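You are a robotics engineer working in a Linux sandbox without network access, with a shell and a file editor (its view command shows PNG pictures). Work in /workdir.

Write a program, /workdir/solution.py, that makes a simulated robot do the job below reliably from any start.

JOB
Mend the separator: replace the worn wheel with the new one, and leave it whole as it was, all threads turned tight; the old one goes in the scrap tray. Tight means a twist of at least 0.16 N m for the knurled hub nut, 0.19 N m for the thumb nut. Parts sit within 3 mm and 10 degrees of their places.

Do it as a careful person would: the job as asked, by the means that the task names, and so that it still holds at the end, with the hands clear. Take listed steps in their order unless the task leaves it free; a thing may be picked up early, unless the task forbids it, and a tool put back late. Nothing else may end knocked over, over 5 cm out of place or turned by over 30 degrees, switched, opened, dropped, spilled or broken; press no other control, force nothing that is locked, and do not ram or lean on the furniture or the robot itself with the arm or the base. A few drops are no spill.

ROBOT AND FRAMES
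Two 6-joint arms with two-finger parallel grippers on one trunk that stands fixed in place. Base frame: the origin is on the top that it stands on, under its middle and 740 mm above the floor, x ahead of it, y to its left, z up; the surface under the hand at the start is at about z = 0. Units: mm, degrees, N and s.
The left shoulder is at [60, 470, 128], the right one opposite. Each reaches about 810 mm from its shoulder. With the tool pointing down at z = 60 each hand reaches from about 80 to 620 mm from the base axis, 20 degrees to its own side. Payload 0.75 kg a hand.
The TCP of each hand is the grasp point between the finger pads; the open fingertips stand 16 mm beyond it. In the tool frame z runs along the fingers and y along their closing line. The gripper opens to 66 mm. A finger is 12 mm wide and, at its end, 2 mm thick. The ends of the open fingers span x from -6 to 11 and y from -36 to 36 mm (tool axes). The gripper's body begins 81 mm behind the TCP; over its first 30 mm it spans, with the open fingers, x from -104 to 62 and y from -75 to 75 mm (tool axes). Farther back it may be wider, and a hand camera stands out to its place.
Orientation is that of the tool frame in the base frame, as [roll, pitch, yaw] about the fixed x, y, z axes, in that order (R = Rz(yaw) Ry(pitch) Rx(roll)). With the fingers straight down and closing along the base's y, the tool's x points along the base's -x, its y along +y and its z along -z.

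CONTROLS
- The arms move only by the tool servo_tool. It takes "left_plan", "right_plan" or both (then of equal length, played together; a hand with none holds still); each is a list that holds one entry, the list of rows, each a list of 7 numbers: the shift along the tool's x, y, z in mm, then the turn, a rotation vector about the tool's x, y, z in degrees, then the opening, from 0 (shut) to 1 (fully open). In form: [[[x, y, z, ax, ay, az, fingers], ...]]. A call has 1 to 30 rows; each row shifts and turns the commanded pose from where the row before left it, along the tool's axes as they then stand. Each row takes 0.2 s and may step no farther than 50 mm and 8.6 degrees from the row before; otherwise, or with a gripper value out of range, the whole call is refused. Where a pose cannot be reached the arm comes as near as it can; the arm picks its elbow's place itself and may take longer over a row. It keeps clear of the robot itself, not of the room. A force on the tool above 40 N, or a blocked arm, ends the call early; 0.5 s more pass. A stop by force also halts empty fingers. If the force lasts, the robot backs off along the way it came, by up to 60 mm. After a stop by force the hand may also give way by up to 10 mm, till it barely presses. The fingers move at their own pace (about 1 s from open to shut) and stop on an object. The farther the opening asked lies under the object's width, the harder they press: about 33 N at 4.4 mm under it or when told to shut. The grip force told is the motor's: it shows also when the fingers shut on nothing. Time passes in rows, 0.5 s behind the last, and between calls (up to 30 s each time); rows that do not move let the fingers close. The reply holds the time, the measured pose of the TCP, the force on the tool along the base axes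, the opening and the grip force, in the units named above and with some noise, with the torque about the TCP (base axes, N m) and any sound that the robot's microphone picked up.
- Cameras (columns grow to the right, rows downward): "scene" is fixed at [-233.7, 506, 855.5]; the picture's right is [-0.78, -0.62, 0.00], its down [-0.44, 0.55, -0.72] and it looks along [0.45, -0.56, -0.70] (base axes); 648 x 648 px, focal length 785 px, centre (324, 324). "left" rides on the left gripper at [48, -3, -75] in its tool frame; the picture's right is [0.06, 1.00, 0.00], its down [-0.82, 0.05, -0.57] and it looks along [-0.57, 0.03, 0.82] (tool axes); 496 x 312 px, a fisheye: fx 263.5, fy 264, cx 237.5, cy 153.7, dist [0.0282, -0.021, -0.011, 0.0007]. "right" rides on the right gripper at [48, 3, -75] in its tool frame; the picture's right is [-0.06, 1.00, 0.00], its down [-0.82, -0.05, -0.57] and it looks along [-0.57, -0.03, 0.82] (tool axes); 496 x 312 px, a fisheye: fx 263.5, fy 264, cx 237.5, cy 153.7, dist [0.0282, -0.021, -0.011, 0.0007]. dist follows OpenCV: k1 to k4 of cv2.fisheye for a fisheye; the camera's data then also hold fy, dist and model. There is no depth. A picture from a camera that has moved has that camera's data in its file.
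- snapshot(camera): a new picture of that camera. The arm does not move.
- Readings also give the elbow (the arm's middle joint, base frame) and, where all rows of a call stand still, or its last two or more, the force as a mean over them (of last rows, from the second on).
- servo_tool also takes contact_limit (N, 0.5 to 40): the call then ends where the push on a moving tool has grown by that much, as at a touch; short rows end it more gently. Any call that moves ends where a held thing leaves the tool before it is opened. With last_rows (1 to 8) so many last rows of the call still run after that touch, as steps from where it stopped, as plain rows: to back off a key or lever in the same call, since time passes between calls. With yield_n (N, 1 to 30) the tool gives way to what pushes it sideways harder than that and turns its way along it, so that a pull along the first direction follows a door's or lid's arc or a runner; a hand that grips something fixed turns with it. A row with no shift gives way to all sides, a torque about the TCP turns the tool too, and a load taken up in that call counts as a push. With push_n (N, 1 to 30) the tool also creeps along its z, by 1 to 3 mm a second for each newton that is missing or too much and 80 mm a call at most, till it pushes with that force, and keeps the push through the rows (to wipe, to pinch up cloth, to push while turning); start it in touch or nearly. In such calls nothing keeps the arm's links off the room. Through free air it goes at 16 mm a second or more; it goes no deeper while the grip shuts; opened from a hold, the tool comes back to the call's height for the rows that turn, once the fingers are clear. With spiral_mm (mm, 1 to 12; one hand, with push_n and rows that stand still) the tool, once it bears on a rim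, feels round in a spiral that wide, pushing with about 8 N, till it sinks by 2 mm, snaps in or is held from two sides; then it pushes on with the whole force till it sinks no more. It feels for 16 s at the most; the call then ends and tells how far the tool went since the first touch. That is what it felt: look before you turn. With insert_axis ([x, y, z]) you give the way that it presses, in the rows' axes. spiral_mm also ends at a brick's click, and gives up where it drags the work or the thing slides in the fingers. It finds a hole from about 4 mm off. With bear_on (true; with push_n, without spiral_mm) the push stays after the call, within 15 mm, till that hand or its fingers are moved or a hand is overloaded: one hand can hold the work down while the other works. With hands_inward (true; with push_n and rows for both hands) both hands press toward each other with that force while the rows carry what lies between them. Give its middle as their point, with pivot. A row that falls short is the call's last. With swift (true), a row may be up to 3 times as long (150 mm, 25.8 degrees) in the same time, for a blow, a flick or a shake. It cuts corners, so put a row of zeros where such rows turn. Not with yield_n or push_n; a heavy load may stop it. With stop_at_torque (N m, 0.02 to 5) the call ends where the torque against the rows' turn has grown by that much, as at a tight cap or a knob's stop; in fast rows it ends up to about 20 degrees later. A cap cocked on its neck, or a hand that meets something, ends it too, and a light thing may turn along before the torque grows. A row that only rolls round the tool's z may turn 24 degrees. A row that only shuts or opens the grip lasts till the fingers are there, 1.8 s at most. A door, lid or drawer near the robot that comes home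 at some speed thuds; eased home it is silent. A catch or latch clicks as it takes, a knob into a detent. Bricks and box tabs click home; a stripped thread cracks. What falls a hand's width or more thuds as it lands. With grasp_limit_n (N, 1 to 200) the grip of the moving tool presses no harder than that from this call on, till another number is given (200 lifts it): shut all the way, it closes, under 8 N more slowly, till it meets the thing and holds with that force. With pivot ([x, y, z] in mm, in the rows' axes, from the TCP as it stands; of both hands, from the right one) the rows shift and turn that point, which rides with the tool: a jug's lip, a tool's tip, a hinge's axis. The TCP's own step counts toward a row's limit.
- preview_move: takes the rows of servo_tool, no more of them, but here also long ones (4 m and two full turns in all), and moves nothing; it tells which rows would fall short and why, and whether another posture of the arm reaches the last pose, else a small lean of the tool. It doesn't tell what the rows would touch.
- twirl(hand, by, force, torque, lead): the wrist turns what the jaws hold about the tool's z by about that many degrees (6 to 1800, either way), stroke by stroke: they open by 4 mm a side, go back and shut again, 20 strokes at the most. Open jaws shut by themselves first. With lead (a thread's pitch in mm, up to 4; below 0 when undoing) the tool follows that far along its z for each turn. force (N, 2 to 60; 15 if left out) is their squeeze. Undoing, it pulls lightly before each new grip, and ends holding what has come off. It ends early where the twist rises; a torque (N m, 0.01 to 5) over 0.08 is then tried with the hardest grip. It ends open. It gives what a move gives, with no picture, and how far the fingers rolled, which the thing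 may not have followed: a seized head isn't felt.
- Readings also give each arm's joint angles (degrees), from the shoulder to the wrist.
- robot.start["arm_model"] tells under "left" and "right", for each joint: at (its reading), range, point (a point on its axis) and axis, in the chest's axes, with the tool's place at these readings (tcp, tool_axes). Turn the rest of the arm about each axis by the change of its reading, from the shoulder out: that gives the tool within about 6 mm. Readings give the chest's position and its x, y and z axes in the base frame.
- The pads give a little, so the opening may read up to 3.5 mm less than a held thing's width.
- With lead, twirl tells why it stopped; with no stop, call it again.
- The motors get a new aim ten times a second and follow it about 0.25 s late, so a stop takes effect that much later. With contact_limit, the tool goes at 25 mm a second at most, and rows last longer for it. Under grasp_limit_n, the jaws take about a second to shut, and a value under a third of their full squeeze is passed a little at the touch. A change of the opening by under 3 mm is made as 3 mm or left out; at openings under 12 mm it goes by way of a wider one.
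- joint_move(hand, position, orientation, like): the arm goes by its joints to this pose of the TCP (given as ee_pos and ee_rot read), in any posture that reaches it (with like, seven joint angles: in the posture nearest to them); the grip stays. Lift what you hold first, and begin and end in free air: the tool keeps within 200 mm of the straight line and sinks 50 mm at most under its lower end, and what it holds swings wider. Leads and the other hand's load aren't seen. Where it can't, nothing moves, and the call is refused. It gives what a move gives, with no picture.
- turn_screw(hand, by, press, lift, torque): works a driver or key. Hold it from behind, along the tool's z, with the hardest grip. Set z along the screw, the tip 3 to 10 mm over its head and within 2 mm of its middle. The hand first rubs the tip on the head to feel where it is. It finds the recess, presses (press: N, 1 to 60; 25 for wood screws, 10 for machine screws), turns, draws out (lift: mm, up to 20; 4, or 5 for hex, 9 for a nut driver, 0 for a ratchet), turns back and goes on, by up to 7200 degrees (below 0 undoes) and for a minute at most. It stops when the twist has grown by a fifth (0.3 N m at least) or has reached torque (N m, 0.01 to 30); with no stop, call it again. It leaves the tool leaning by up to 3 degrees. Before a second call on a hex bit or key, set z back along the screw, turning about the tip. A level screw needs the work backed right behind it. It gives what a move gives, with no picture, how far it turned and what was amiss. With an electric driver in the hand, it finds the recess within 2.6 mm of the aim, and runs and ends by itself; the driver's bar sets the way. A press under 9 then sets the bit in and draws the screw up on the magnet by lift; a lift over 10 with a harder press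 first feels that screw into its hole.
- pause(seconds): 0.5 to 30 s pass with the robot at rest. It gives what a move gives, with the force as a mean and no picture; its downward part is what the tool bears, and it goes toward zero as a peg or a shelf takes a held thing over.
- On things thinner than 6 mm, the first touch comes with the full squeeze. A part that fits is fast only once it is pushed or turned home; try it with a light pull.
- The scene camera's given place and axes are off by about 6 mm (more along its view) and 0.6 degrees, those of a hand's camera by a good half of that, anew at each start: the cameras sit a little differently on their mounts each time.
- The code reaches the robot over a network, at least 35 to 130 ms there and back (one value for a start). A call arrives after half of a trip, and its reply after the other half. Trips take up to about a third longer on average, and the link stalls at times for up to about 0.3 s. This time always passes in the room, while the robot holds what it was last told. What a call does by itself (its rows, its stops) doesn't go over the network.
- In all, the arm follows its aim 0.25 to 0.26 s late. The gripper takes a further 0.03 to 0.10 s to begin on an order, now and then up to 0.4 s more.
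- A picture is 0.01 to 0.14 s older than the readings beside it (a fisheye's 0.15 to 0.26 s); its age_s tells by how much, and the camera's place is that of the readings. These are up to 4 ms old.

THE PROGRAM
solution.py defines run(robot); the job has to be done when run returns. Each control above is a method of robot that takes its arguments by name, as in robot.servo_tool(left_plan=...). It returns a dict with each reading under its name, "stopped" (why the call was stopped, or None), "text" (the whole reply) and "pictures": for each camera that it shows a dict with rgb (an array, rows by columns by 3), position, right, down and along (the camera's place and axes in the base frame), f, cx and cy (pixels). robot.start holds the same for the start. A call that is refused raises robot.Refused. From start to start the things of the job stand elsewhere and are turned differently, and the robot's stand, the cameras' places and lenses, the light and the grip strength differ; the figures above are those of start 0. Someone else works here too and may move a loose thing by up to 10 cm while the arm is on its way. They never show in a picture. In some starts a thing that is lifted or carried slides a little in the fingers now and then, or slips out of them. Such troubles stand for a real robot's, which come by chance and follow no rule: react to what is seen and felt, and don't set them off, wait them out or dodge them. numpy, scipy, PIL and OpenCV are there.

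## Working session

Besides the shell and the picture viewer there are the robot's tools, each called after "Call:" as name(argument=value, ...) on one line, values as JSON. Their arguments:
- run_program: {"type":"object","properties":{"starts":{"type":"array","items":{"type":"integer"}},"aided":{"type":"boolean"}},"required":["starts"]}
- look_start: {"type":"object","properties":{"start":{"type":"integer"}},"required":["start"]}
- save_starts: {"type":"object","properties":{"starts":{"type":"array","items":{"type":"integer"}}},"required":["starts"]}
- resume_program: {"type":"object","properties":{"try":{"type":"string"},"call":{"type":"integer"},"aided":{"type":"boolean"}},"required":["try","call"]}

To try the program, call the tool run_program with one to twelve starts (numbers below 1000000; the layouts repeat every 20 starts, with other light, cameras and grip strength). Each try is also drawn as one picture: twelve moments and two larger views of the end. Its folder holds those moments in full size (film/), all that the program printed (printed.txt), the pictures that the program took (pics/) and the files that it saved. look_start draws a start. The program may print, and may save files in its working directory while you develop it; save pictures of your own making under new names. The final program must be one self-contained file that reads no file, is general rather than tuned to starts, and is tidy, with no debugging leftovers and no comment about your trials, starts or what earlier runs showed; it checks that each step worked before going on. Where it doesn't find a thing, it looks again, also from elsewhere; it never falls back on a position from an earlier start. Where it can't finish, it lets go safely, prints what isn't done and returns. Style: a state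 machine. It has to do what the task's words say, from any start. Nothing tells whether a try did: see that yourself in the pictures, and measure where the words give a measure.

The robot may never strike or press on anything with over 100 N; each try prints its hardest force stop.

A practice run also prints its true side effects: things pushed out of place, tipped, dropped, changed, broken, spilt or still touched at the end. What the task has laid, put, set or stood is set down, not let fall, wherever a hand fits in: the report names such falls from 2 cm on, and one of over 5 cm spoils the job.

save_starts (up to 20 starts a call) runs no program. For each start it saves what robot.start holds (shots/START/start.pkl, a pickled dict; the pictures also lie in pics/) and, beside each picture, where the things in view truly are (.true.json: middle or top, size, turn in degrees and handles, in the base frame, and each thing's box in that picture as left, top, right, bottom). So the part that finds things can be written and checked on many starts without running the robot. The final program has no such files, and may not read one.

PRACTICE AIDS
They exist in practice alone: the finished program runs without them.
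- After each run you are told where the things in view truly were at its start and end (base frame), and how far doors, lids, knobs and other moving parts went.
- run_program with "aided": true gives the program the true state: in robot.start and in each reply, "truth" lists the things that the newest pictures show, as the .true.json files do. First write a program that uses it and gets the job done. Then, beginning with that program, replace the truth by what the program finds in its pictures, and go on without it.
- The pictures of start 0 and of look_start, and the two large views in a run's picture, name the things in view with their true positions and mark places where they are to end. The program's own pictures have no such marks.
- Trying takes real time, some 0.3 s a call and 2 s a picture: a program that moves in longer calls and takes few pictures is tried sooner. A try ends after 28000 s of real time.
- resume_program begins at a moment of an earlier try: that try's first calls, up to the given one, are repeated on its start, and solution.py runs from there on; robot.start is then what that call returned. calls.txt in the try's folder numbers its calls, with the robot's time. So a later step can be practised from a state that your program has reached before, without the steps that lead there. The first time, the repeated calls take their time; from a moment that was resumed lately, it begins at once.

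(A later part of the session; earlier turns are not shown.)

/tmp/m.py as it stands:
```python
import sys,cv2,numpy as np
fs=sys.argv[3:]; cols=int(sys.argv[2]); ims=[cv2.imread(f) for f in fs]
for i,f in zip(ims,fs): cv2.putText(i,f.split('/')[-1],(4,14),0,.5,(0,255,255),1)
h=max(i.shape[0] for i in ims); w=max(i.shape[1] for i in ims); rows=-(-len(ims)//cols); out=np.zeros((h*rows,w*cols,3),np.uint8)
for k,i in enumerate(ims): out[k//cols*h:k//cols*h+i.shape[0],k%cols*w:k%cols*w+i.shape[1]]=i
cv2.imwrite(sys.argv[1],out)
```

View /tmp/a.png

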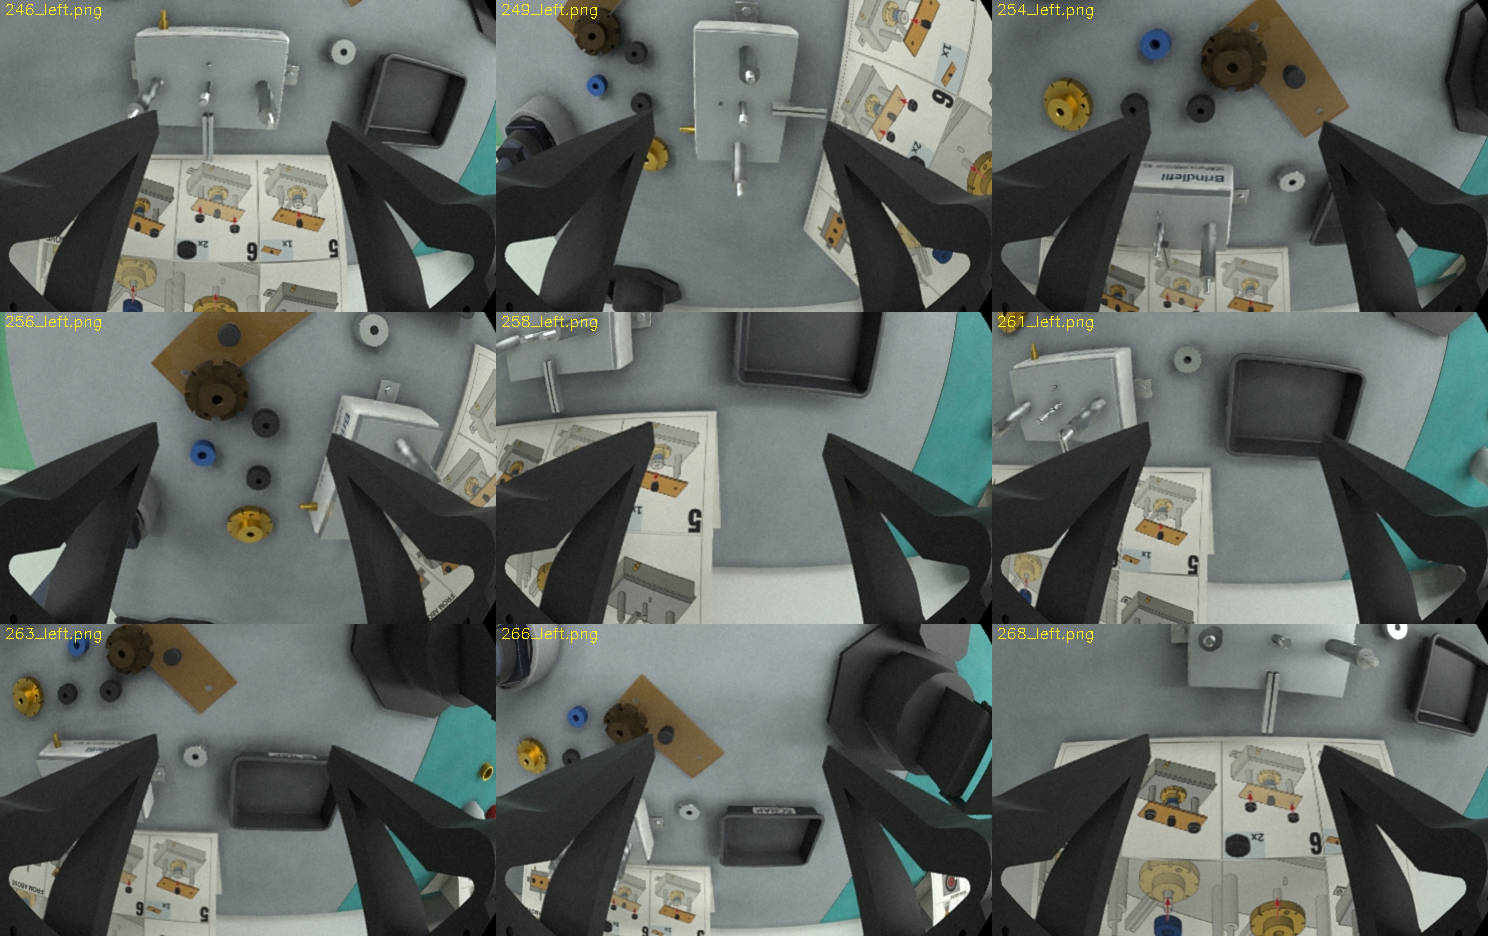

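```bash
cd /workdir/runs; for s in 23 26 27 25; do echo "=== $s"; n=$(grep -n "DROP" 015_start$s/trace.txt | tail -1 | cut -d: -f1); tail -n +$n 015_start$s/trace.txt | head -24 | cut -c1-260; done
```

```text
=== 23
!! DROP ('scrap', 'worn wheel') [-8.89 15.04  0.  ] [324.21  69.07 123.5 ]
!! scrap: the worn wheel has slipped out of the fingers
== recover [worn wheel] call 226 t 463 cpu 49
== find [worn wheel] call 228 t 466 cpu 49
   seated worn wheel -> None T[212.,76.]z-2y-109t11 sup 0.04 d[0.1,-0.,1.3,0.1,0.6,-0.] | sup 0.04 d[0.,-0.,-2.2,0.1,0.3,0.] | sup 0.07 d[0.,-0.1,1.2,0.1,-0.1,0.] | sup 0.08 d[-0.1,-0.,-2.2,-0.,-0.2,-0.]
   seated worn wheel -> None T[212.,76.]z-2y-109t11 sup 0.03 d[0.,-0.1,3.4,0.6,0.,0.] | sup 0.02 d[0.,-0.,1.1,0.2,0.,0.] | sup 0.02 d[0.1,0.1,-1.4,-0.3,0.3,0.] | sup 0.02 d[0.1,0.,0.5,-0.1,0.2,-0.]
   likely [234] worn wheel -> [(np.float64(0.36), '[257.6,33.8,26.3,-0.2,83.1]'), (np.float64(0.25), '[259.9,117.,27.7,-3.7,90.7]'), (np.float64(0.23), '[289.9,189.2,25.3,36.,133.9]')] T[212.,76.]z-2y-109t11 
   likely [236] worn wheel -> [(np.float64(1.09), '[214.7,71.4,-0.1,0.,0.]'), (np.float64(1.08), '[214.3,71.3,19.7,0.,177.9]'), (np.float64(0.83), '[216.7,72.8,25.6,-141.5,143.6]')] T[212.,76.]z-2y-109t11 
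   likely [238] worn wheel -> [(np.float64(0.94), '[217.2,73.,0.7,0.,0.]'), (np.float64(0.88), '[217.2,73.3,22.5,-176.,142.3]'), (np.float64(0.77), '[218.2,73.4,21.4,0.2,170.4]')] T[212.,76.]z-2y-109t11 
   likely [240] worn wheel -> [(np.float64(1.01), '[215.9,71.7,20.1,-1.1,160.3]'), (np.float64(0.93), '[216.2,74.4,28.3,178.7,150.9]'), (np.float64(0.9), '[215.6,71.2,-0.4,0.,0.]')] T[212.,76.]z-2y-109t11 
   likely [242] worn wheel -> [(np.float64(0.96), '[216.5,59.2,0.1,0.,0.]'), (np.float64(0.39), '[137.5,62.7,27.7,-15.4,87.7]'), (np.float64(0.39), '[663.5,256.2,26.2,162.,137.]')] T[212.,76.]z-2y-109t11 
   likely [244] worn wheel -> [(np.float64(0.49), '[313.4,41.6,77.9,17.2,88.3]'), (np.float64(0.24), '[401.8,140.4,28.,-142.1,90.5]'), (np.float64(0.22), '[350.,19.8,78.4,179.6,89.7]')] T[212.,76.]z-2y-109t11 
   likely [246] worn wheel -> [(np.float64(0.97), '[218.2,71.4,-0.2,0.,0.]'), (np.float64(0.8), '[218.7,71.3,21.,-0.2,170.8]'), (np.float64(0.77), '[209.,90.6,29.4,-74.1,102.9]')] T[212.,76.]z-2y-109t11 
   likely [248] worn wheel -> [(np.float64(0.68), '[218.3,68.6,0.3,-0.,0.]'), (np.float64(0.39), '[158.7,76.8,26.2,-64.2,94.6]'), (np.float64(0.26), '[136.9,173.1,26.4,-40.,135.2]')] T[212.,76.]z-2y-109t11 
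   likely [250] worn wheel -> [(np.float64(0.83), '[371.7,59.3,63.6,2.5,29.]'), (np.float64(0.73), '[353.6,77.1,71.5,-7.3,30.6]'), (np.float64(0.65), '[322.1,79.7,79.8,-21.2,93.2]')] T[212.,76.]z-2y-109t11 
   likely [252] worn wheel -> [(np.float64(0.28), '[549.8,-75.3,29.2,79.5,96.5]'), (np.float64(0.26), '[538.,162.1,26.,-172.9,131.8]'), (np.float64(0.25), '[354.2,87.5,87.7,141.8,90.]')] T[212.,76.]z-2y-109t11 
   likely [254] worn wheel -> [(np.float64(1.17), '[217.,74.2,-0.,0.,0.]'), (np.float64(1.11), '[216.4,73.1,26.,-148.9,150.7]'), (np.float64(0.91), '[217.3,74.5,20.8,0.3,171.8]')] T[212.,76.]z-2y-109t11 
   likely [256] worn wheel -> [(np.float64(1.07), '[218.,74.1,0.3,-0.,0.]'), (np.float64(0.84), '[201.9,64.9,25.,59.9,138.4]'), (np.float64(0.74), '[202.2,69.3,25.3,18.1,95.9]')] T[212.,76.]z-2y-109t11 
   likely [258] worn wheel -> [(np.float64(1.02), '[217.4,72.3,0.2,0.,0.]'), (np.float64(0.88), '[200.4,68.4,25.5,53.7,141.6]'), (np.float64(0.8), '[225.,-10.2,25.2,145.2,81.7]')] T[212.,76.]z-2y-109t11 
   likely [261] worn wheel -> [(np.float64(0.61), '[366.2,62.,87.,-92.3,139.1]'), (np.float64(0.49), '[373.5,71.8,78.,-92.,139.1]'), (np.float64(0.47), '[353.5,22.5,63.,93.5,25.4]')] T[212.,76.]z-2y-109t11 
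   likely [263] worn wheel -> [(np.float64(0.83), '[326.6,26.,87.5,161.9,86.9]'), (np.float64(0.82), '[204.4,15.3,26.2,-102.4,85.8]'), (np.float64(0.77), '[330.9,33.7,77.9,163.1,87.7]')] T[212.,76.]z-2y-109t11 
   likely [265] worn wheel -> [(np.float64(0.92), '[204.2,3.1,27.3,-122.1,90.6]'), (np.float64(0.67), '[196.3,-10.7,-0.4,0.,0.]'), (np.float64(0.36), '[145.6,27.2,29.5,-94.1,92.9]')] T[212.,76.]z-2y-109t11 
   likely [267] worn wheel -> [(np.float64(0.43), '[134.7,14.9,25.9,60.1,84.1]'), (np.float64(0.41), '[136.8,21.3,22.9,-0.3,170.1]'), (np.float64(0.37), '[138.4,20.3,26.,-141.1,135.1]')] T[212.,76.]z-2y-109t11 
!! find: the worn wheel can't be found
=== 26
!! DROP ('put_on', 'left thumb nut') [-7.69 -0.14  0.  ] [331.74 119.83 138.46]
!! put_on: the left thumb nut has slipped out of the fingers
== recover [left thumb nut] call 528 t 1175 cpu 168
== find [left thumb nut] call 530 t 1178 cpu 168
   seated left thumb nut -> None T[317.,115.]z111y-169t42 T[330.,8.]z117y131t0 sup 0.13 d[-0.,0.4,0.7,-1.,-0.1,-0.] | sup 0.14 d[-0.,0.2,-0.3,-0.2,-0.,-0.] | sup 0.13 d[-0.,0.1,-1.4,0.,-0.,-0.] | sup 0.17 d[0.1,-0.2,4.,0.4,0.6,0.]
   seated left thumb nut -> None T[317.,115.]z111y-169t42 T[330.,8.]z117y131t0 sup 0.21 d[-0.,0.1,-1.9,-0.5,0.,0.] | sup 0.13 d[-0.1,-0.,-0.8,-0.,-0.1,0.] | sup 0.05 d[0.1,0.,-3.,-0.1,0.1,-0.] | sup 0.10 d[-0.1,-0.,0.5,-0.1,-0.1,0.]
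   likely [536] left thumb nut -> [(np.float64(0.87), '[452.1,88.8,6.9,10.2,53.3]'), (np.float64(0.86), '[377.2,50.6,123.7,14.6,54.5]'), (np.float64(0.8), '[314.7,82.2,57.9,-30.7,51.9]')] T[317.,115.]z111y-169t42 T[330.,8.]z117y131t0 
   likely [538] left thumb nut -> [(np.float64(0.77), '[466.5,88.9,-0.,0.,0.]'), (np.float64(0.72), '[341.9,159.5,5.4,-88.7,47.7]'), (np.float64(0.58), '[467.6,89.7,16.4,-0.,176.6]')] T[317.,115.]z111y-169t42 T[330.,8.]z117y131t0 
   likely [540] left thumb nut -> [(np.float64(1.43), '[317.1,104.4,122.5,159.9,41.5]'), (np.float64(1.42), '[397.3,-71.3,0.2,-0.,0.]'), (np.float64(1.36), '[315.,105.6,121.6,172.7,30.1]')] T[317.,115.]z111y-169t42 T[330.,8.]z117y131t0 
   likely [542] left thumb nut -> [(np.float64(1.55), '[331.4,120.2,122.4,162.2,41.5]'), (np.float64(1.49), '[330.1,120.,122.5,140.8,36.7]'), (np.float64(1.05), '[310.5,73.5,65.,-1.9,94.3]')] T[317.,115.]z111y-169t42 T[330.,8.]z117y131t0 
   note left thumb nut astray
== fetch [left thumb nut] call 542 t 1270 cpu 262
   sight [544] left left thumb nut -> None T[317.,115.]z111y-169t42 T[330.,8.]z117y131t0 
   note left thumb nut lost
== find [left thumb nut] call 544 t 1283 cpu 262
   seated left thumb nut -> None T[317.,115.]z111y-169t42 T[330.,8.]z117y131t0 sup 0.08 d[-0.,-0.1,-1.1,-0.,-0.1,0.] | sup 0.12 d[-0.,0.3,-0.1,-0.6,-0.1,-0.] | sup 0.15 d[0.1,-0.2,3.1,0.5,0.1,-0.] | sup 0.21 d[0.2,-0.2,2.8,0.5,-0.,-0.]
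   seated left thumb nut -> None T[317.,115.]z111y-169t42 T[330.,8.]z117y131t0 sup 0.12 d[0.1,0.,-1.5,-0.1,0.3,0.] | sup 0.14 d[-0.,0.2,-3.5,-0.1,-0.1,-0.] | sup 0.05 d[-0.1,0.,0.2,0.1,-0.1,0.] | sup 0.12 d[-0.1,-0.,-0.,0.,-0.2,0.]
   likely [550] left thumb nut -> [(np.float64(0.83), '[432.3,171.4,6.9,14.5,54.4]'), (np.float64(0.78), '[326.8,74.7,72.6,144.8,96.9]'), (np.float64(0.77), '[455.9,76.5,6.7,15.,54.2]')] T[317.,115.]z111y-169t42 T[330.,8.]z117y131t0 
   likely [552] left thumb nut -> [(np.float64(0.79), '[441.5,199.2,-0.,0.,0.]'), (np.float64(0.71), '[443.2,196.,15.7,0.1,173.4]'), (np.float64(0.7), '[336.3,160.1,5.9,-89.5,48.3]')] T[317.,115.]z111y-169t42 T[330.,8.]z117y131t0 
   likely [554] left thumb nut -> [(np.float64(1.43), '[317.1,104.5,122.5,160.3,41.4]'), (np.float64(1.42), '[397.4,-71.5,0.1,-0.,0.]'), (np.float64(1.36), '[315.,105.6,121.6,172.7,30.3]')] T[317.,115.]z111y-169t42 T[330.,8.]z117y131t0 
   likely [556] left thumb nut -> [(np.float64(1.53), '[332.1,120.7,121.6,162.4,41.6]'), (np.float64(1.5), '[331.,121.,122.1,163.2,37.5]'), (np.float64(0.98), '[326.4,122.7,119.7,-0.1,10.2]')] T[317.,115.]z111y-169t42 T[330.,8.]z117y131t0 
   note left thumb nut astray
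== fetch [left thumb nut] call 556 t 1362 cpu 337
   sight [558] left left thumb nut -> None T[317.,115.]z111y-169t42 T[330.,8.]z117y131t0 
=== 27
!! DROP ('scrap', 'worn wheel') [-5.2   9.23  0.  ] [330.82  68.28  99.36]
!! scrap: the worn wheel has slipped out of the fingers
== recover [worn wheel] call 219 t 467 cpu 49
== find [worn wheel] call 221 t 471 cpu 49
   seated worn wheel -> None T[294.,108.]z50y88t180 sup 0.09 d[0.1,-0.1,2.5,0.2,0.6,-0.] | sup 0.09 d[0.1,-0.1,-0.7,0.,0.6,0.] | sup 0.09 d[-0.,-0.1,1.5,0.3,-0.4,0.] | sup 0.09 d[-0.1,-0.1,-2.,0.3,-0.6,0.]
   seated worn wheel -> None T[294.,108.]z50y88t180 sup 0.02 d[-0.,0.,-0.4,-0.1,-0.1,-0.] | sup 0.02 d[0.,-0.1,1.7,0.3,0.,0.] | sup 0.04 d[0.,0.,-0.8,-0.2,-0.1,0.] | sup 0.05 d[-0.1,-0.,0.1,0.,-0.4,0.]
   likely [227] worn wheel -> [(np.float64(1.01), '[300.6,107.9,69.3,0.2,173.8]'), (np.float64(0.91), '[299.3,107.6,74.6,0.,175.2]'), (np.float64(0.86), '[301.5,109.1,56.7,0.2,5.9]')] T[294.,108.]z50y88t180 
   likely [229] worn wheel -> [(np.float64(1.09), '[302.,107.8,70.3,0.,178.7]'), (np.float64(0.97), '[301.4,107.8,71.7,0.1,177.5]'), (np.float64(0.81), '[303.6,108.,55.7,0.1,10.8]')] T[294.,108.]z50y88t180 
   note worn wheel astray
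== fetch [worn wheel] call 229 t 508 cpu 81
   sight [231] left worn wheel -> None T[294.,108.]z50y88t180 sup 0.21 d[0.2,-0.8,0.5,3.5,-4.3,-0.1] | col[43.6,40.7]
   note worn wheel lost
== find [worn wheel] call 231 t 520 cpu 82
   likely [233] worn wheel -> [(np.float64(1.05), '[302.4,107.9,68.5,0.1,178.]'), (np.float64(0.84), '[298.6,108.1,73.4,-15.,147.]'), (np.float64(0.83), '[300.3,107.5,74.3,0.,173.8]')] T[294.,108.]z50y88t180 
   likely [235] worn wheel -> [(np.float64(1.12), '[301.9,108.,70.4,0.,178.6]'), (np.float64(1.0), '[301.3,107.9,71.9,0.1,177.3]'), (np.float64(0.84), '[303.3,108.,56.1,-0.,10.4]')] T[294.,108.]z50y88t180 
   note worn wheel astray
== fetch [worn wheel] call 235 t 547 cpu 112
   sight [237] left worn wheel -> None T[294.,108.]z50y88t180 sup 0.24 d[-0.9,-1.2,0.7,-0.3,-2.,0.1] | col[44.4,39.3] | sup 0.16 d[-1.4,-1.9,0.4,3.8,-2.,-0.1] | col[46.2,39.4]
   note worn wheel lost
== find [worn wheel] call 237 t 559 cpu 113
   likely [239] worn wheel -> [(np.float64(0.92), '[302.6,108.2,69.1,0.1,176.8]'), (np.float64(0.84), '[299.,108.6,73.8,-16.6,150.]'), (np.float64(0.77), '[303.8,107.2,56.7,147.,14.9]')] T[294.,108.]z50y88t180 
   likely [241] worn wheel -> [(np.float64(0.99), '[300.6,106.1,68.5,0.1,175.2]'), (np.float64(0.87), '[300.4,110.8,73.1,-89.4,142.8]'), (np.float64(0.85), '[300.7,104.9,53.1,-0.1,8.1]')] T[294.,108.]z50y88t180 
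   likely [243] worn wheel -> [(np.float64(1.15), '[302.2,107.8,69.9,0.,179.1]'), (np.float64(0.98), '[301.2,107.7,72.3,0.1,177.2]'), (np.float64(0.82), '[303.7,108.,55.6,0.1,10.9]')] T[294.,108.]z50y88t180 
   note worn wheel astray
=== 25
!! DROP ('put_on', 'new wheel') [-0.  0.  0.] [231.45  58.25 104.26]
!! put_on: the new wheel has slipped out of the fingers
== recover [new wheel] call 266 t 632 cpu 111
== find [new wheel] call 268 t 636 cpu 111
   seated new wheel -> None T[249.,91.]z38y71t138 sup 0.08 d[0.2,-0.1,2.5,0.5,1.,0.] | sup 0.09 d[0.,0.1,0.8,0.,0.2,0.] | sup 0.08 d[0.2,-0.2,2.4,0.7,0.3,-0.] | sup 0.09 d[0.1,-0.2,-0.5,0.4,0.1,0.]
   seated new wheel -> None T[249.,91.]z38y71t138 sup 0.02 d[0.,0.,0.,-0.1,0.,0.] | sup 0.04 d[-0.1,0.1,-2.2,-0.4,-0.3,-0.] | sup 0.03 d[0.,0.,-0.3,-0.2,-0.,-0.] | sup 0.05 d[0.,-0.,1.1,0.1,0.1,0.]
   likely [274] new wheel -> [(np.float64(1.36), '[256.9,83.1,76.,150.6,138.3]'), (np.float64(1.25), '[254.9,82.6,80.5,151.4,137.5]'), (np.float64(0.83), '[243.2,86.3,78.1,-8.,95.4]')] T[249.,91.]z38y71t138 
   likely [276] new wheel -> [(np.float64(1.29), '[256.6,83.,76.7,150.3,138.4]'), (np.float64(1.18), '[255.4,82.8,79.2,157.6,137.9]'), (np.float64(0.84), '[244.7,86.5,74.5,-15.6,88.5]')] T[249.,91.]z38y71t138 
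   note new wheel astray
== fetch [new wheel] call 276 t 669 cpu 137
!! fetch: no hand gets at the new wheel
== recover [new wheel] call 276 t 669 cpu 137
== fetch [new wheel] call 277 t 677 cpu 137
!! fetch: no hand gets at the new wheel
== recover [new wheel] call 277 t 677 cpu 137
== fetch [new wheel] call 278 t 678 cpu 137
!! fetch: no hand gets at the new wheel
== recover [new wheel] call 278 t 678 cpu 137
== fetch [new wheel] call 279 t 679 cpu 137
!! fetch: no hand gets at the new wheel
== finish [new wheel] call 279 t 679 cpu 137
!! Not done: the new wheel isn't on its seat; the spacer collar isn't on its seat; the hub nut isn't on its seat; the wheel guard isn't on its seat; the right thumb nut isn't on its seat; the left thumb nut isn't on its seat.
drags [-1.,2.,3.,2.,1.,0.,0.,3.,-1.,2.,0.,2.,4.,-1.,-1.,4.,0.,0.]
!! END t 685.6 cpu 138
```

```bash
cd /workdir/runs/016_start45/pics; python3 /tmp/m.py /tmp/a.png 3 338_left.png 340_left.png 343_left.png 347_right.png 351_left.png 354_left.png; cat /tmp/t8.py | head -30
```

```text
from off import *
import os,re
for d in sorted(glob.glob('/workdir/runs/01[2345]_start*')):
    run=os.path.basename(d); f=d+'/trace.txt' if os.path.exists(d+'/trace.txt') else d+'/printed.txt'
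    t=open(f).read()
    for m in re.finditer(r'\[(\d+) servo_tool\] stopped in row (\d+) .*the held thing left.*\n(.*)\n',t):
        n=int(m[1])
        if 'unscrew' in m[3]: continue
        b=bench_at(run,n); a=b.left if b.left.load else b.right
        if not a.load:
            s=pickle.load(open([f for k,f in states(run) if k<n][-1],'rb'))[1]; a=getattr(b,s['arm'])
        L=log(run); rows=len(L[n][1][a.side+'_plan'][0])
        after=re.search(r'T\[\S+\]z\S+',t[m.end():])
        print(run,n,f'row {m[2]}/{rows}',m[3][3:40],'tcp rel',(a.place-b.site[:3,3]).round(),'->',after and after[0], 'X',b.site[0,3].round())
```

View /tmp/a.png

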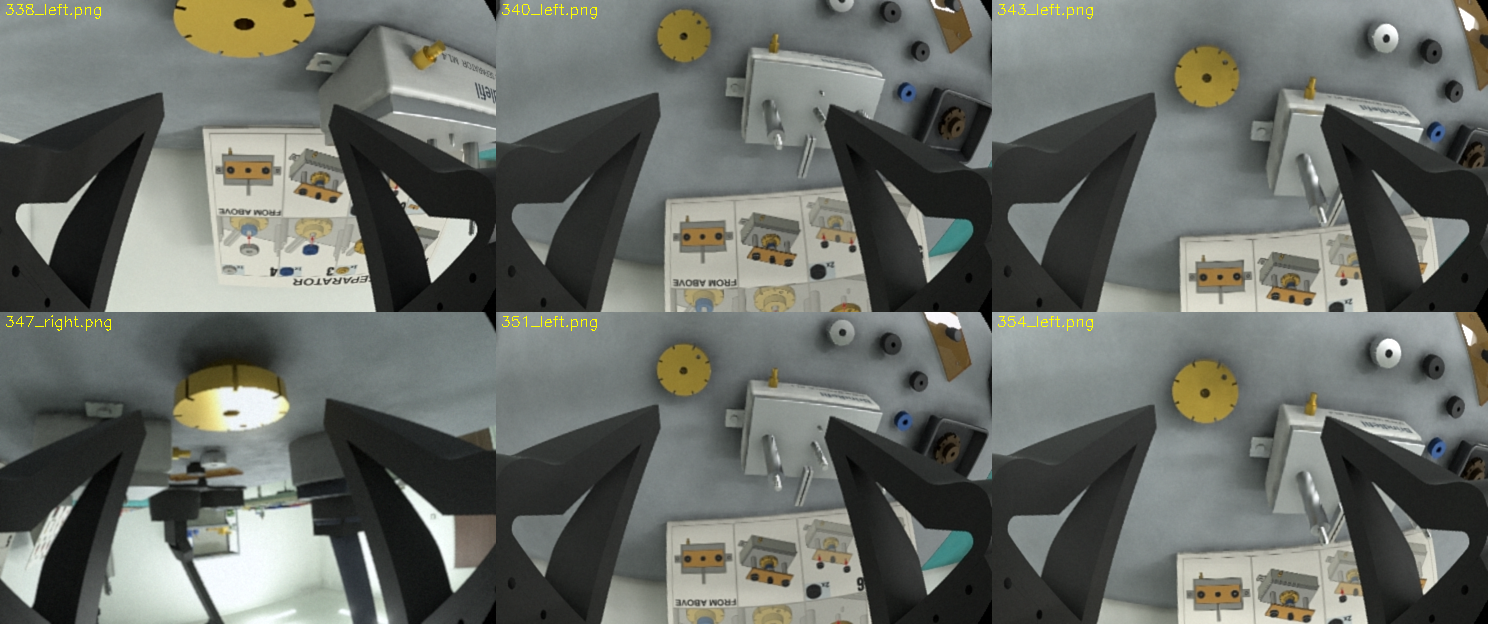

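```bash
cd /workdir && dev/py /tmp/t8.py; cat dev/hooks.py; cat dev/build.py; python3 -c "import mujoco" ; python3 -c "import pybullet"
```

```text
012_start18 451 row 8/21 _on: the left thumb nut has slipped o tcp rel [-84.  77. 167.] -> T[230.,138.]z0y91t0 X 336.0
012_start2 229 row 8/13 _on: the new wheel has slipped out of tcp rel [-109.  -31.  143.] -> T[168.,22.]z0y-56t0 X 329.0
014_start12 266 row 6/30 put_on: the new wheel has slipped out tcp rel [-121.   37.  144.] -> T[210.,102.]z0y55t0 X 342.0
014_start17 35 row 6/10 park: the new wheel has slipped out o tcp rel [-120.    2.   40.] -> T[214.,61.]z0y68t0 X 337.0
014_start17 295 row 13/30 put_on: the new wheel has slipped out tcp rel [-106.   26.  140.] -> T[214.,90.]z0y-171t0 X 337.0
014_start3 266 row 4/4 fetch: the hub nut has slipped out of tcp rel [-42. 142.  51.] -> T[284.,202.]z0y48t0 X 330.0
014_start4 210 row 12/13 park: the hub nut has slipped out of  tcp rel [-114.  -83.   54.] -> T[212.,-22.]z0y-90t0 X 324.0
015_start22 228 row 6/15 put_on: the new wheel has slipped out tcp rel [-167.  -44.  174.] -> T[146.,11.]z0y-48t0 X 328.0
015_start22 386 row 7/13 put_on: the wheel guard has slipped o tcp rel [-92. -65. 175.] -> T[214.,-22.]z0y-52t0 X 328.0
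015_start22 491 row 3/3 put_on: the left thumb nut has slippe tcp rel [ -1.  53. 164.] -> T[330.,112.]z123y-176t0 X 328.0
015_start24 326 row 5/9 put_on: the spacer collar has slipped tcp rel [-82.  22. 132.] -> T[226.,71.]z0y-68t0 X 325.0
015_start25 218 row 9/9 draw_off: the spacer collar has slipp tcp rel [ -1.  -2. 117.] -> T[230.,60.]z72y-81t0 X 230.0
015_start26 25 row 11/17 park: the new wheel has slipped out o tcp rel [-118.   13.  107.] -> T[213.,62.]z0y106t0 X 341.0
015_start28 35 row 5/30 park: the new wheel has slipped out o tcp rel [ -59. -141.  104.] -> T[277.,-84.]z0y-88t0 X 331.0
015_start33 388 row 6/13 put_on: the wheel guard has slipped o tcp rel [-197.  116.  173.] -> T[78.,178.]z0y-91t0 X 288.0

# ---- dev hooks
import pickle, os, time, sys
import builtins
_out=[]
def _tr(*a,**k):
    if not _out: _out.append(open('trace.txt','w'))
    builtins.print(*a,file=_out[0],flush=True)
np.set_printoptions(precision=2,suppress=True,linewidth=200)
class Recorder:
    def __init__(s,robot):
        s.robot=robot; s.start=robot.start; s.Refused=robot.Refused; s.n=0; s.f=open('log.pkl','wb'); pickle.dump(('start',{},robot.start),s.f); s.truth=robot.start.get('truth'); s.t=0; s.last=robot.start
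    def __getattr__(s,name):
        def call(**kw):
            r=getattr(s.robot,name)(**kw); s.n+=1; pickle.dump((name,kw,r),s.f); s.f.flush()
            if r.get('truth'): s.truth=r['truth']
            if 't' in r: s.t=r['t']; s.last=r
            extra=[l for l in r['text'].split('\n') if not l.startswith(('left_','right_','chest','t:','taken','stops so far','left joints allow','right joints allow','hardest press'))]
            if extra and not (r['stopped'] and 'asked' in r['stopped']): _tr('   [%d %s]'%(s.n,name),(r['stopped'] or ' | '.join(extra))[:300])
            return r
        return call
def overlay(picture,lens,things,scale=2):
    img=cv2.resize((255*np.clip(picture.rgb/230,0,1)**.8).astype(np.uint8),None,fx=scale,fy=scale,interpolation=cv2.INTER_CUBIC)
    for i in range(len(things)):
        for p in seen_edges(picture,lens,things,i)[1]:
            cv2.circle(img,tuple(np.round(((p+.5)*scale-.5)*16).astype(int)),14,[(0,255,0),(255,0,255),(255,255,0),(0,255,255)][i%4],-1,cv2.LINE_AA,4)
    return img
def save_img(name,img): cv2.imwrite(name,img[...,::-1])
def read_log(path):
    out=[]
    with open(path,'rb') as f:
        while True:
            try: out.append(pickle.load(f))
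            except EOFError: return out
import sys,glob
files=sorted(glob.glob('/workdir/src/*.py'))
lib=''.join(open(f).read() for f in files)
open('/workdir/dev/lib.py','w').write(lib+open('/workdir/dev/hooks.py').read())
if len(sys.argv)>1 and sys.argv[1]=='lib': sys.exit()
out=lib
if len(sys.argv)>1: out+=open('/workdir/dev/hooks.py').read()+''.join(open(f).read() for f in sys.argv[1:])
open('/workdir/solution.py','w').write(out.rstrip()+'\n')Traceback (most recent call last):
  File "<string>", line 1, in <module>
    import pybullet
ModuleNotFoundError: No module named 'pybullet'
```

```bash
cd /workdir && rm -rf src_v3 && cp -r src src_v3 && cat dev/ed.py && grep -n "likely\|DROP\|note \|!!" runs/015_start21/trace.txt | cut -c1-230 | head -50
```

```text
def sub(p,*pairs):
    p='/workdir/'+p; s=open(p).read()
    for a,b in pairs:
        assert s.count(a)==1,(p,a,s.count(a)); s=s.replace(a,b)
    open(p,'w').write(s)
def between(p,a,b,new):
    p='/workdir/'+p; s=open(p).read(); assert s.count(a)==1,(a,s.count(a)); i=s.index(a); j=s.index(b,i) if b else len(s)
    open(p,'w').write(s[:i]+new+s[j:])
5:   likely [10] scrap tray -> [(np.float64(1.18), '[335.3,318.2,-0.3,0.,0.]'), (np.float64(0.68), '[359.8,-82.3,-0.1,10.2,0.]'), (np.float64(0.44), '[355.9,64.3,-0.1,5.9,0.]')] T[340.,320.]z0y-90t0 
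6:   likely [12] scrap tray -> [(np.float64(1.52), '[335.7,318.,2.,-0.6,0.]')] T[340.,320.]z0y-90t0 
8:   likely [12] new wheel -> [(np.float64(0.31), '[567.4,-89.6,0.,-0.,0.]'), (np.float64(0.3), '[584.7,172.2,0.,-0.,0.]')] T[105.,2.]z0y92t0 
9:   likely [12] new wheel -> [(np.float64(1.45), '[102.4,0.2,-2.2,53.5,0.]'), (np.float64(0.4), '[566.,-157.2,0.,-0.,0.]'), (np.float64(0.31), '[583.2,207.2,0.,-0.,0.]')] T[105.,2.]z0y92t0 
10:   likely [14] new wheel -> [(np.float64(1.43), '[100.1,-1.3,-1.4,-175.2,0.]')] T[105.,2.]z0y92t0 
11:   note new wheel astray
14:   note new wheel astray
140:   note worn wheel scrapped
147:!! DROP ('put_on', 'new wheel') [-61.98 -41.13   0.  ] [260.74  14.78 132.37]
148:!! put_on: the new wheel has slipped out of the fingers
151:   likely [243] new wheel -> [(np.float64(1.35), '[216.2,51.7,21.4,0.,175.7]'), (np.float64(1.12), '[212.7,49.9,22.3,23.5,140.2]'), (np.float64(0.92), '[217.4,52.6,0.8,-0.,0.]')] T[220.,54.]z0y-65t180 
152:   likely [245] new wheel -> [(np.float64(1.39), '[215.8,50.6,20.8,-0.,177.4]'), (np.float64(1.15), '[212.2,50.7,23.4,-10.1,141.6]'), (np.float64(0.88), '[219.,51.6,1.8,-0.,0.]')] T[220.,54.]z0y-65t180 
153:   note new wheel astray
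156:!! fetch: the right arm can't be calibrated
161:   note new wheel astray
170:   note new wheel astray
173:   note new wheel astray
176:   note new wheel astray
205:!! press_home: the new wheel stops above its seat
255:!! DROP ('put_on', 'hub nut') [-24.04   5.22   0.  ] [301.46  62.35 130.79]
256:!! put_on: the hub nut has slipped out of the fingers
261:   likely [418] hub nut -> [(np.float64(0.96), '[375.5,65.2,75.4,177.2,95.6]'), (np.float64(0.95), '[359.5,66.,73.8,1.5,84.6]'), (np.float64(0.91), '[377.4,151.3,-0.,-0.,0.]')] T[194.,91.]z0y88t180 
262:   likely [420] hub nut -> [(np.float64(1.11), '[368.8,61.9,64.7,89.6,90.2]'), (np.float64(0.97), '[365.8,62.,74.3,89.,90.]'), (np.float64(0.9), '[373.8,66.,57.4,180.,24.3]')] T[194.,91.]z0y88t180 
263:   note hub nut astray
265:!! fetch: no hand gets at the hub nut
268:!! fetch: no hand gets at the hub nut
271:!! fetch: no hand gets at the hub nut
274:!! fetch: no hand gets at the hub nut
276:!! Not done: the hub nut isn't on its seat; the wheel guard isn't on its seat; the right thumb nut isn't on its seat; the left thumb nut isn't on its seat.
278:!! END t 919.4 cpu 133
```

```bash
cd /workdir && sed -n 147,215p runs/015_start21/trace.txt | cut -c1-230
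```

```text
!! DROP ('put_on', 'new wheel') [-61.98 -41.13   0.  ] [260.74  14.78 132.37]
!! put_on: the new wheel has slipped out of the fingers
== recover [new wheel] call 239 t 506 cpu 58
== find [new wheel] call 241 t 508 cpu 58
   likely [243] new wheel -> [(np.float64(1.35), '[216.2,51.7,21.4,0.,175.7]'), (np.float64(1.12), '[212.7,49.9,22.3,23.5,140.2]'), (np.float64(0.92), '[217.4,52.6,0.8,-0.,0.]')] T[220.,54.]z0y-65t180 
   likely [245] new wheel -> [(np.float64(1.39), '[215.8,50.6,20.8,-0.,177.4]'), (np.float64(1.15), '[212.2,50.7,23.4,-10.1,141.6]'), (np.float64(0.88), '[219.,51.6,1.8,-0.,0.]')] T[220.,54.]z0y-65t180 
   note new wheel astray
== fetch [new wheel] call 245 t 533 cpu 85
   calibrate right False [0.,0.,0.,0.,0.,0.,0.,0.,0.,0.,0.,-0.3,-0.,6.7,0.2,0.,-0.3,0.,0.,0.5,0.,0.,0.] T[110.,120.]z0y-90t0
!! fetch: the right arm can't be calibrated
== recover [new wheel] call 256 t 567 cpu 91
== fetch [new wheel] call 257 t 568 cpu 91
   calibrate right True [2.6,-0.8,0.7,-4.,-2.4,-0.7,-0.3,0.1,-0.8,0.2,-0.1,-0.8,-0.1,7.1,0.2,0.1,-0.2,-0.3,-1.1,0.3,327.2,58.2,-0.] T[110.,120.]z0y-90t0
   sight [269] right new wheel -> [220.9,51.9,22.2,18.,179.2] T[220.,54.]z0y-65t180 sup 0.75 d[-1.2,-0.7,1.4,2.4,2.2,0.] | col[101.1,97.8]
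   note new wheel astray
   lower [271] tcp [214.2,45.7,24.3] w -12 op 66.0 F [-0.8,-2.5,0.9] Mz -0.05 err [-1.2,-1.6,-4.1,-0.5,0.2,0.1]
   settle [272] err [-0.3,0.5,-1.1,0.2,0.,0.1]
   shut [273] tcp [216.9,48.,28.6] w -12 op 55.1 F [-0.1,1.8,0.2] Mz -0.04 sq 32.9
== park [new wheel] call 274 t 597 cpu 95
   spot [252.5,-71.1,27.,-45.8,90.] rest [252.5,-71.1,27.,-45.8,90.]
   grip [276] True off [-0.3,-0.,8.6] at [250.5,-71.7,47.,-43.6,88.6] T[246.,-64.]z6y-135t89 sup 0.77 d[0.4,-0.3,-1.,0.7,0.5,0.3] | sup 0.76 d[0.5,-0.3,-0.9,0.8,0.4,0.3]
   lower [278] tcp [254.3,-74.6,36.3] w -109 op 55.1 F [-1.,-0.3,-0.6] Mz -0.01 load [250.1,-70.4,30.2] STOP err [-2.8,1.,11.2,0.3,0.8,-0.1]
   sight [281] right new wheel -> [249.8,-68.9,29.,-45.,89.7] T[246.,-62.]z-11y-136t90 sup 0.85 d[1.4,-0.1,2.,0.3,0.2,0.4] | col[65.3,91.4]
   note new wheel astray
== fetch [new wheel] call 281 t 612 cpu 98
   sight [284] left new wheel -> [248.1,-77.3,28.7,-46.1,89.4] T[246.,-62.]z-11y-136t90 sup 0.70 d[-0.3,0.2,-0.3,0.2,0.2,-1.3] | col[76.8,98.9]
   note new wheel astray
== fetch [new wheel] call 284 t 626 cpu 100
   sight [286] left new wheel -> [248.1,-76.9,28.6,-46.2,89.1] T[246.,-62.]z-11y-136t90 sup 0.69 d[0.1,0.3,-0.1,0.2,0.2,-0.4] | col[78.9,99.1]
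   note new wheel astray
   lower [288] tcp [233.2,-60.3,36.3] w 25 op 41.8 F [-0.8,2.7,1.8] Mz 0.03 err [1.6,-1.,-3.7,0.2,-0.2,-0.3]
   settle [293] err [-0.4,0.9,0.1,-0.2,-0.,0.1]
   shut [294] tcp [231.4,-58.5,39.8] w 25 op 29.2 F [-0.5,1.9,-0.7] Mz -0.01 sq 33.1
== park [new wheel] call 295 t 640 cpu 100
   spot [124.8,256.7,0.,-137.,0.] rest [124.8,256.7,0.,-137.,0.]
   grip [297] True off [-10.1,0.,25.1] at [124.8,254.2,23.5,-141.6,1.9] T[130.,259.]z24y129t1 sup 0.67 d[-0.8,-0.,0.4,-1.,0.8,-0.3] | sup 0.66 d[-0.7,-0.,-0.,-0.6,0.,-0.1]
   lower [298] tcp [115.1,257.,23.4] w -105 op 29.2 F [-0.3,-0.8,0.7] Mz 0.02 load [125.6,256.8,-1.6] STOP err [1.1,0.2,5.4,-0.1,-0.8,-0.5]
   sight [301] left new wheel -> [125.6,257.2,-0.5,-139.9,0.] T[131.,262.]z0y128t0 sup 0.84 d[0.2,0.3,-0.6,-0.1,-0.1,-0.] | sup 0.70 d[-0.1,0.,0.1,-0.,-0.,-0.4] | col[108.4,115.3]
== fetch [new wheel] call 301 t 655 cpu 104
   sight [303] left new wheel -> [126.8,258.8,-1.8,-142.4,0.] T[131.,262.]z0y128t0 sup 0.79 d[-0.8,-0.5,-1.2,0.7,0.4,-0.] | sup 0.79 d[-0.1,-0.,-0.1,0.,0.,0.] | col[75.1,104.4]
   lower [305] tcp [125.6,258.3,28.9] w -130 op 41.5 F [0.2,-0.1,0.1] Mz -0.01 err [1.2,-1.3,0.7,-0.2,-0.2,-0.2]
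   settle [308] err [-0.3,0.4,-0.5,0.1,0.2,0.1]
   shut [309] tcp [124.1,259.5,27.8] w -129 op 28.6 F [0.,2.7,-0.3] Mz -0.01 sq 32.7
== put_on [new wheel] call 310 t 668 cpu 105
   grip [313] True off [2.8,-0.,30.] at [323.7,54.5,107.,-0.4,0.8] T[329.,58.]z107y-90t1 sup 0.66 d[0.1,-0.2,-0.6,-1.1,-0.6,-0.1] | sup 0.68 d[0.,-0.,-0.4,-0.9,-0.5,-0.1]
   settle [316] err [-0.2,-0.2,-0.6,1.,0.8,0.]
   push 6 {} [318] tcp [327.6,51.8,111.4] w -3 op 27.5 F [0.,-0.4,-0.5] Mz 0.00 load [325.9,54.8,81.4] STOP
== press_home [new wheel] call 318 t 687 cpu 106
   [319 servo_tool] stopped in row 2 (left hand): it sank and bears again, or is held from two sides; the commanded pose is now the measured one
   push 8 {'spiral_mm': 3} [319] tcp [326.9,53.2,105.5] w -3 op 27.5 F [-0.9,0.4,0.] Mz -0.01 load [325.5,55.7,75.5] STOP
   roll 6 [320] tcp [327.1,53.4,105.1] w 3 op 27.5 F [-0.2,2.6,3.4] Mz -0.02 load [325.6,55.7,75.1]
   push 8 {} [322] tcp [326.9,53.3,104.7] w 3 op 27.5 F [-0.9,0.9,0.3] Mz -0.02 load [325.4,55.5,74.7] STOP
   roll -12 [323] tcp [326.3,53.1,104.1] w -8 op 27.5 F [-1.6,2.6,0.] Mz 0.02 load [325.2,55.5,74.1]
   push 8 {} [325] tcp [326.4,53.2,103.3] w -9 op 27.5 F [0.1,0.7,1.5] Mz -0.02 load [325.3,55.7,73.3] STOP
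   roll 19 [326] tcp [327.4,53.9,102.8] w 10 op 27.5 F [-2.9,3.5,5.1] Mz -0.01 load [325.6,55.9,72.8]
   push 8 {} [328] tcp [327.3,53.7,101.9] w 10 op 27.5 F [-0.3,0.8,-0.9] Mz 0.02 load [325.5,55.7,71.9] STOP
   roll -26 [329] tcp [325.7,53.,97.5] w -15 op 27.5 F [-2.6,2.9,2.] Mz 0.00 load [324.9,55.7,67.5]
   push 8 {} [331] tcp [325.6,53.2,88.8] w -15 op 27.5 F [-0.9,1.4,-4.8] Mz 0.00 load [324.9,55.7,58.7] STOP
!! press_home: the new wheel stops above its seat
== recover [new wheel] call 331 t 732 cpu 106
== park [new wheel] call 332 t 736 cpu 106
   spot [204.8,96.7,0.,-30.2,0.] rest [204.8,96.7,0.,-30.2,0.]
   grip [334] True off [3.6,-0.1,29.7] at [207.6,92.8,29.,-22.5,1.5] T[213.,96.]z29y-113t3 sup 0.64 d[0.,1.1,0.7,2.4,-0.7,1.] | sup 0.58 d[-0.,0.8,0.3,1.7,-0.2,0.9]
   lower [335] tcp [206.5,91.9,29.1] w -21 op 27.5 F [-0.3,0.,-0.7] Mz 0.00 load [206.6,95.6,-0.6] STOP err [1.7,-1.5,6.6,-0.6,-0.2,0.1]
   sight [338] left new wheel -> [206.8,96.1,-1.8,-22.8,0.] T[212.,100.]z0y-112t0 sup 0.72 d[0.4,-1.6,-1.8,-0.9,-0.5,-0.1] | sup 0.61 d[-0.1,0.1,0.,-0.,-0.,0.1] | col[66.,105.8]
== fetch [new wheel] call 338 t 746 cpu 108
   sight [340] left new wheel -> [206.9,96.,-2.,-23.8,0.] T[212.,100.]z0y-112t0 sup 0.80 d[0.1,-0.2,-0.4,-1.1,-0.2,-0.] | sup 0.70 d[-0.,0.1,0.2,-0.,-0.,1.5] | col[64.9,103.1]
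   lower [342] tcp [207.1,93.6,27.5] w -15 op 41.5 F [-0.1,-0.8,2.4] Mz -0.02 err [-0.1,0.1,-0.5,-0.,-0.2,-0.]
   settle [342] err [-0.1,0.1,-0.5,-0.,-0.2,-0.]
```

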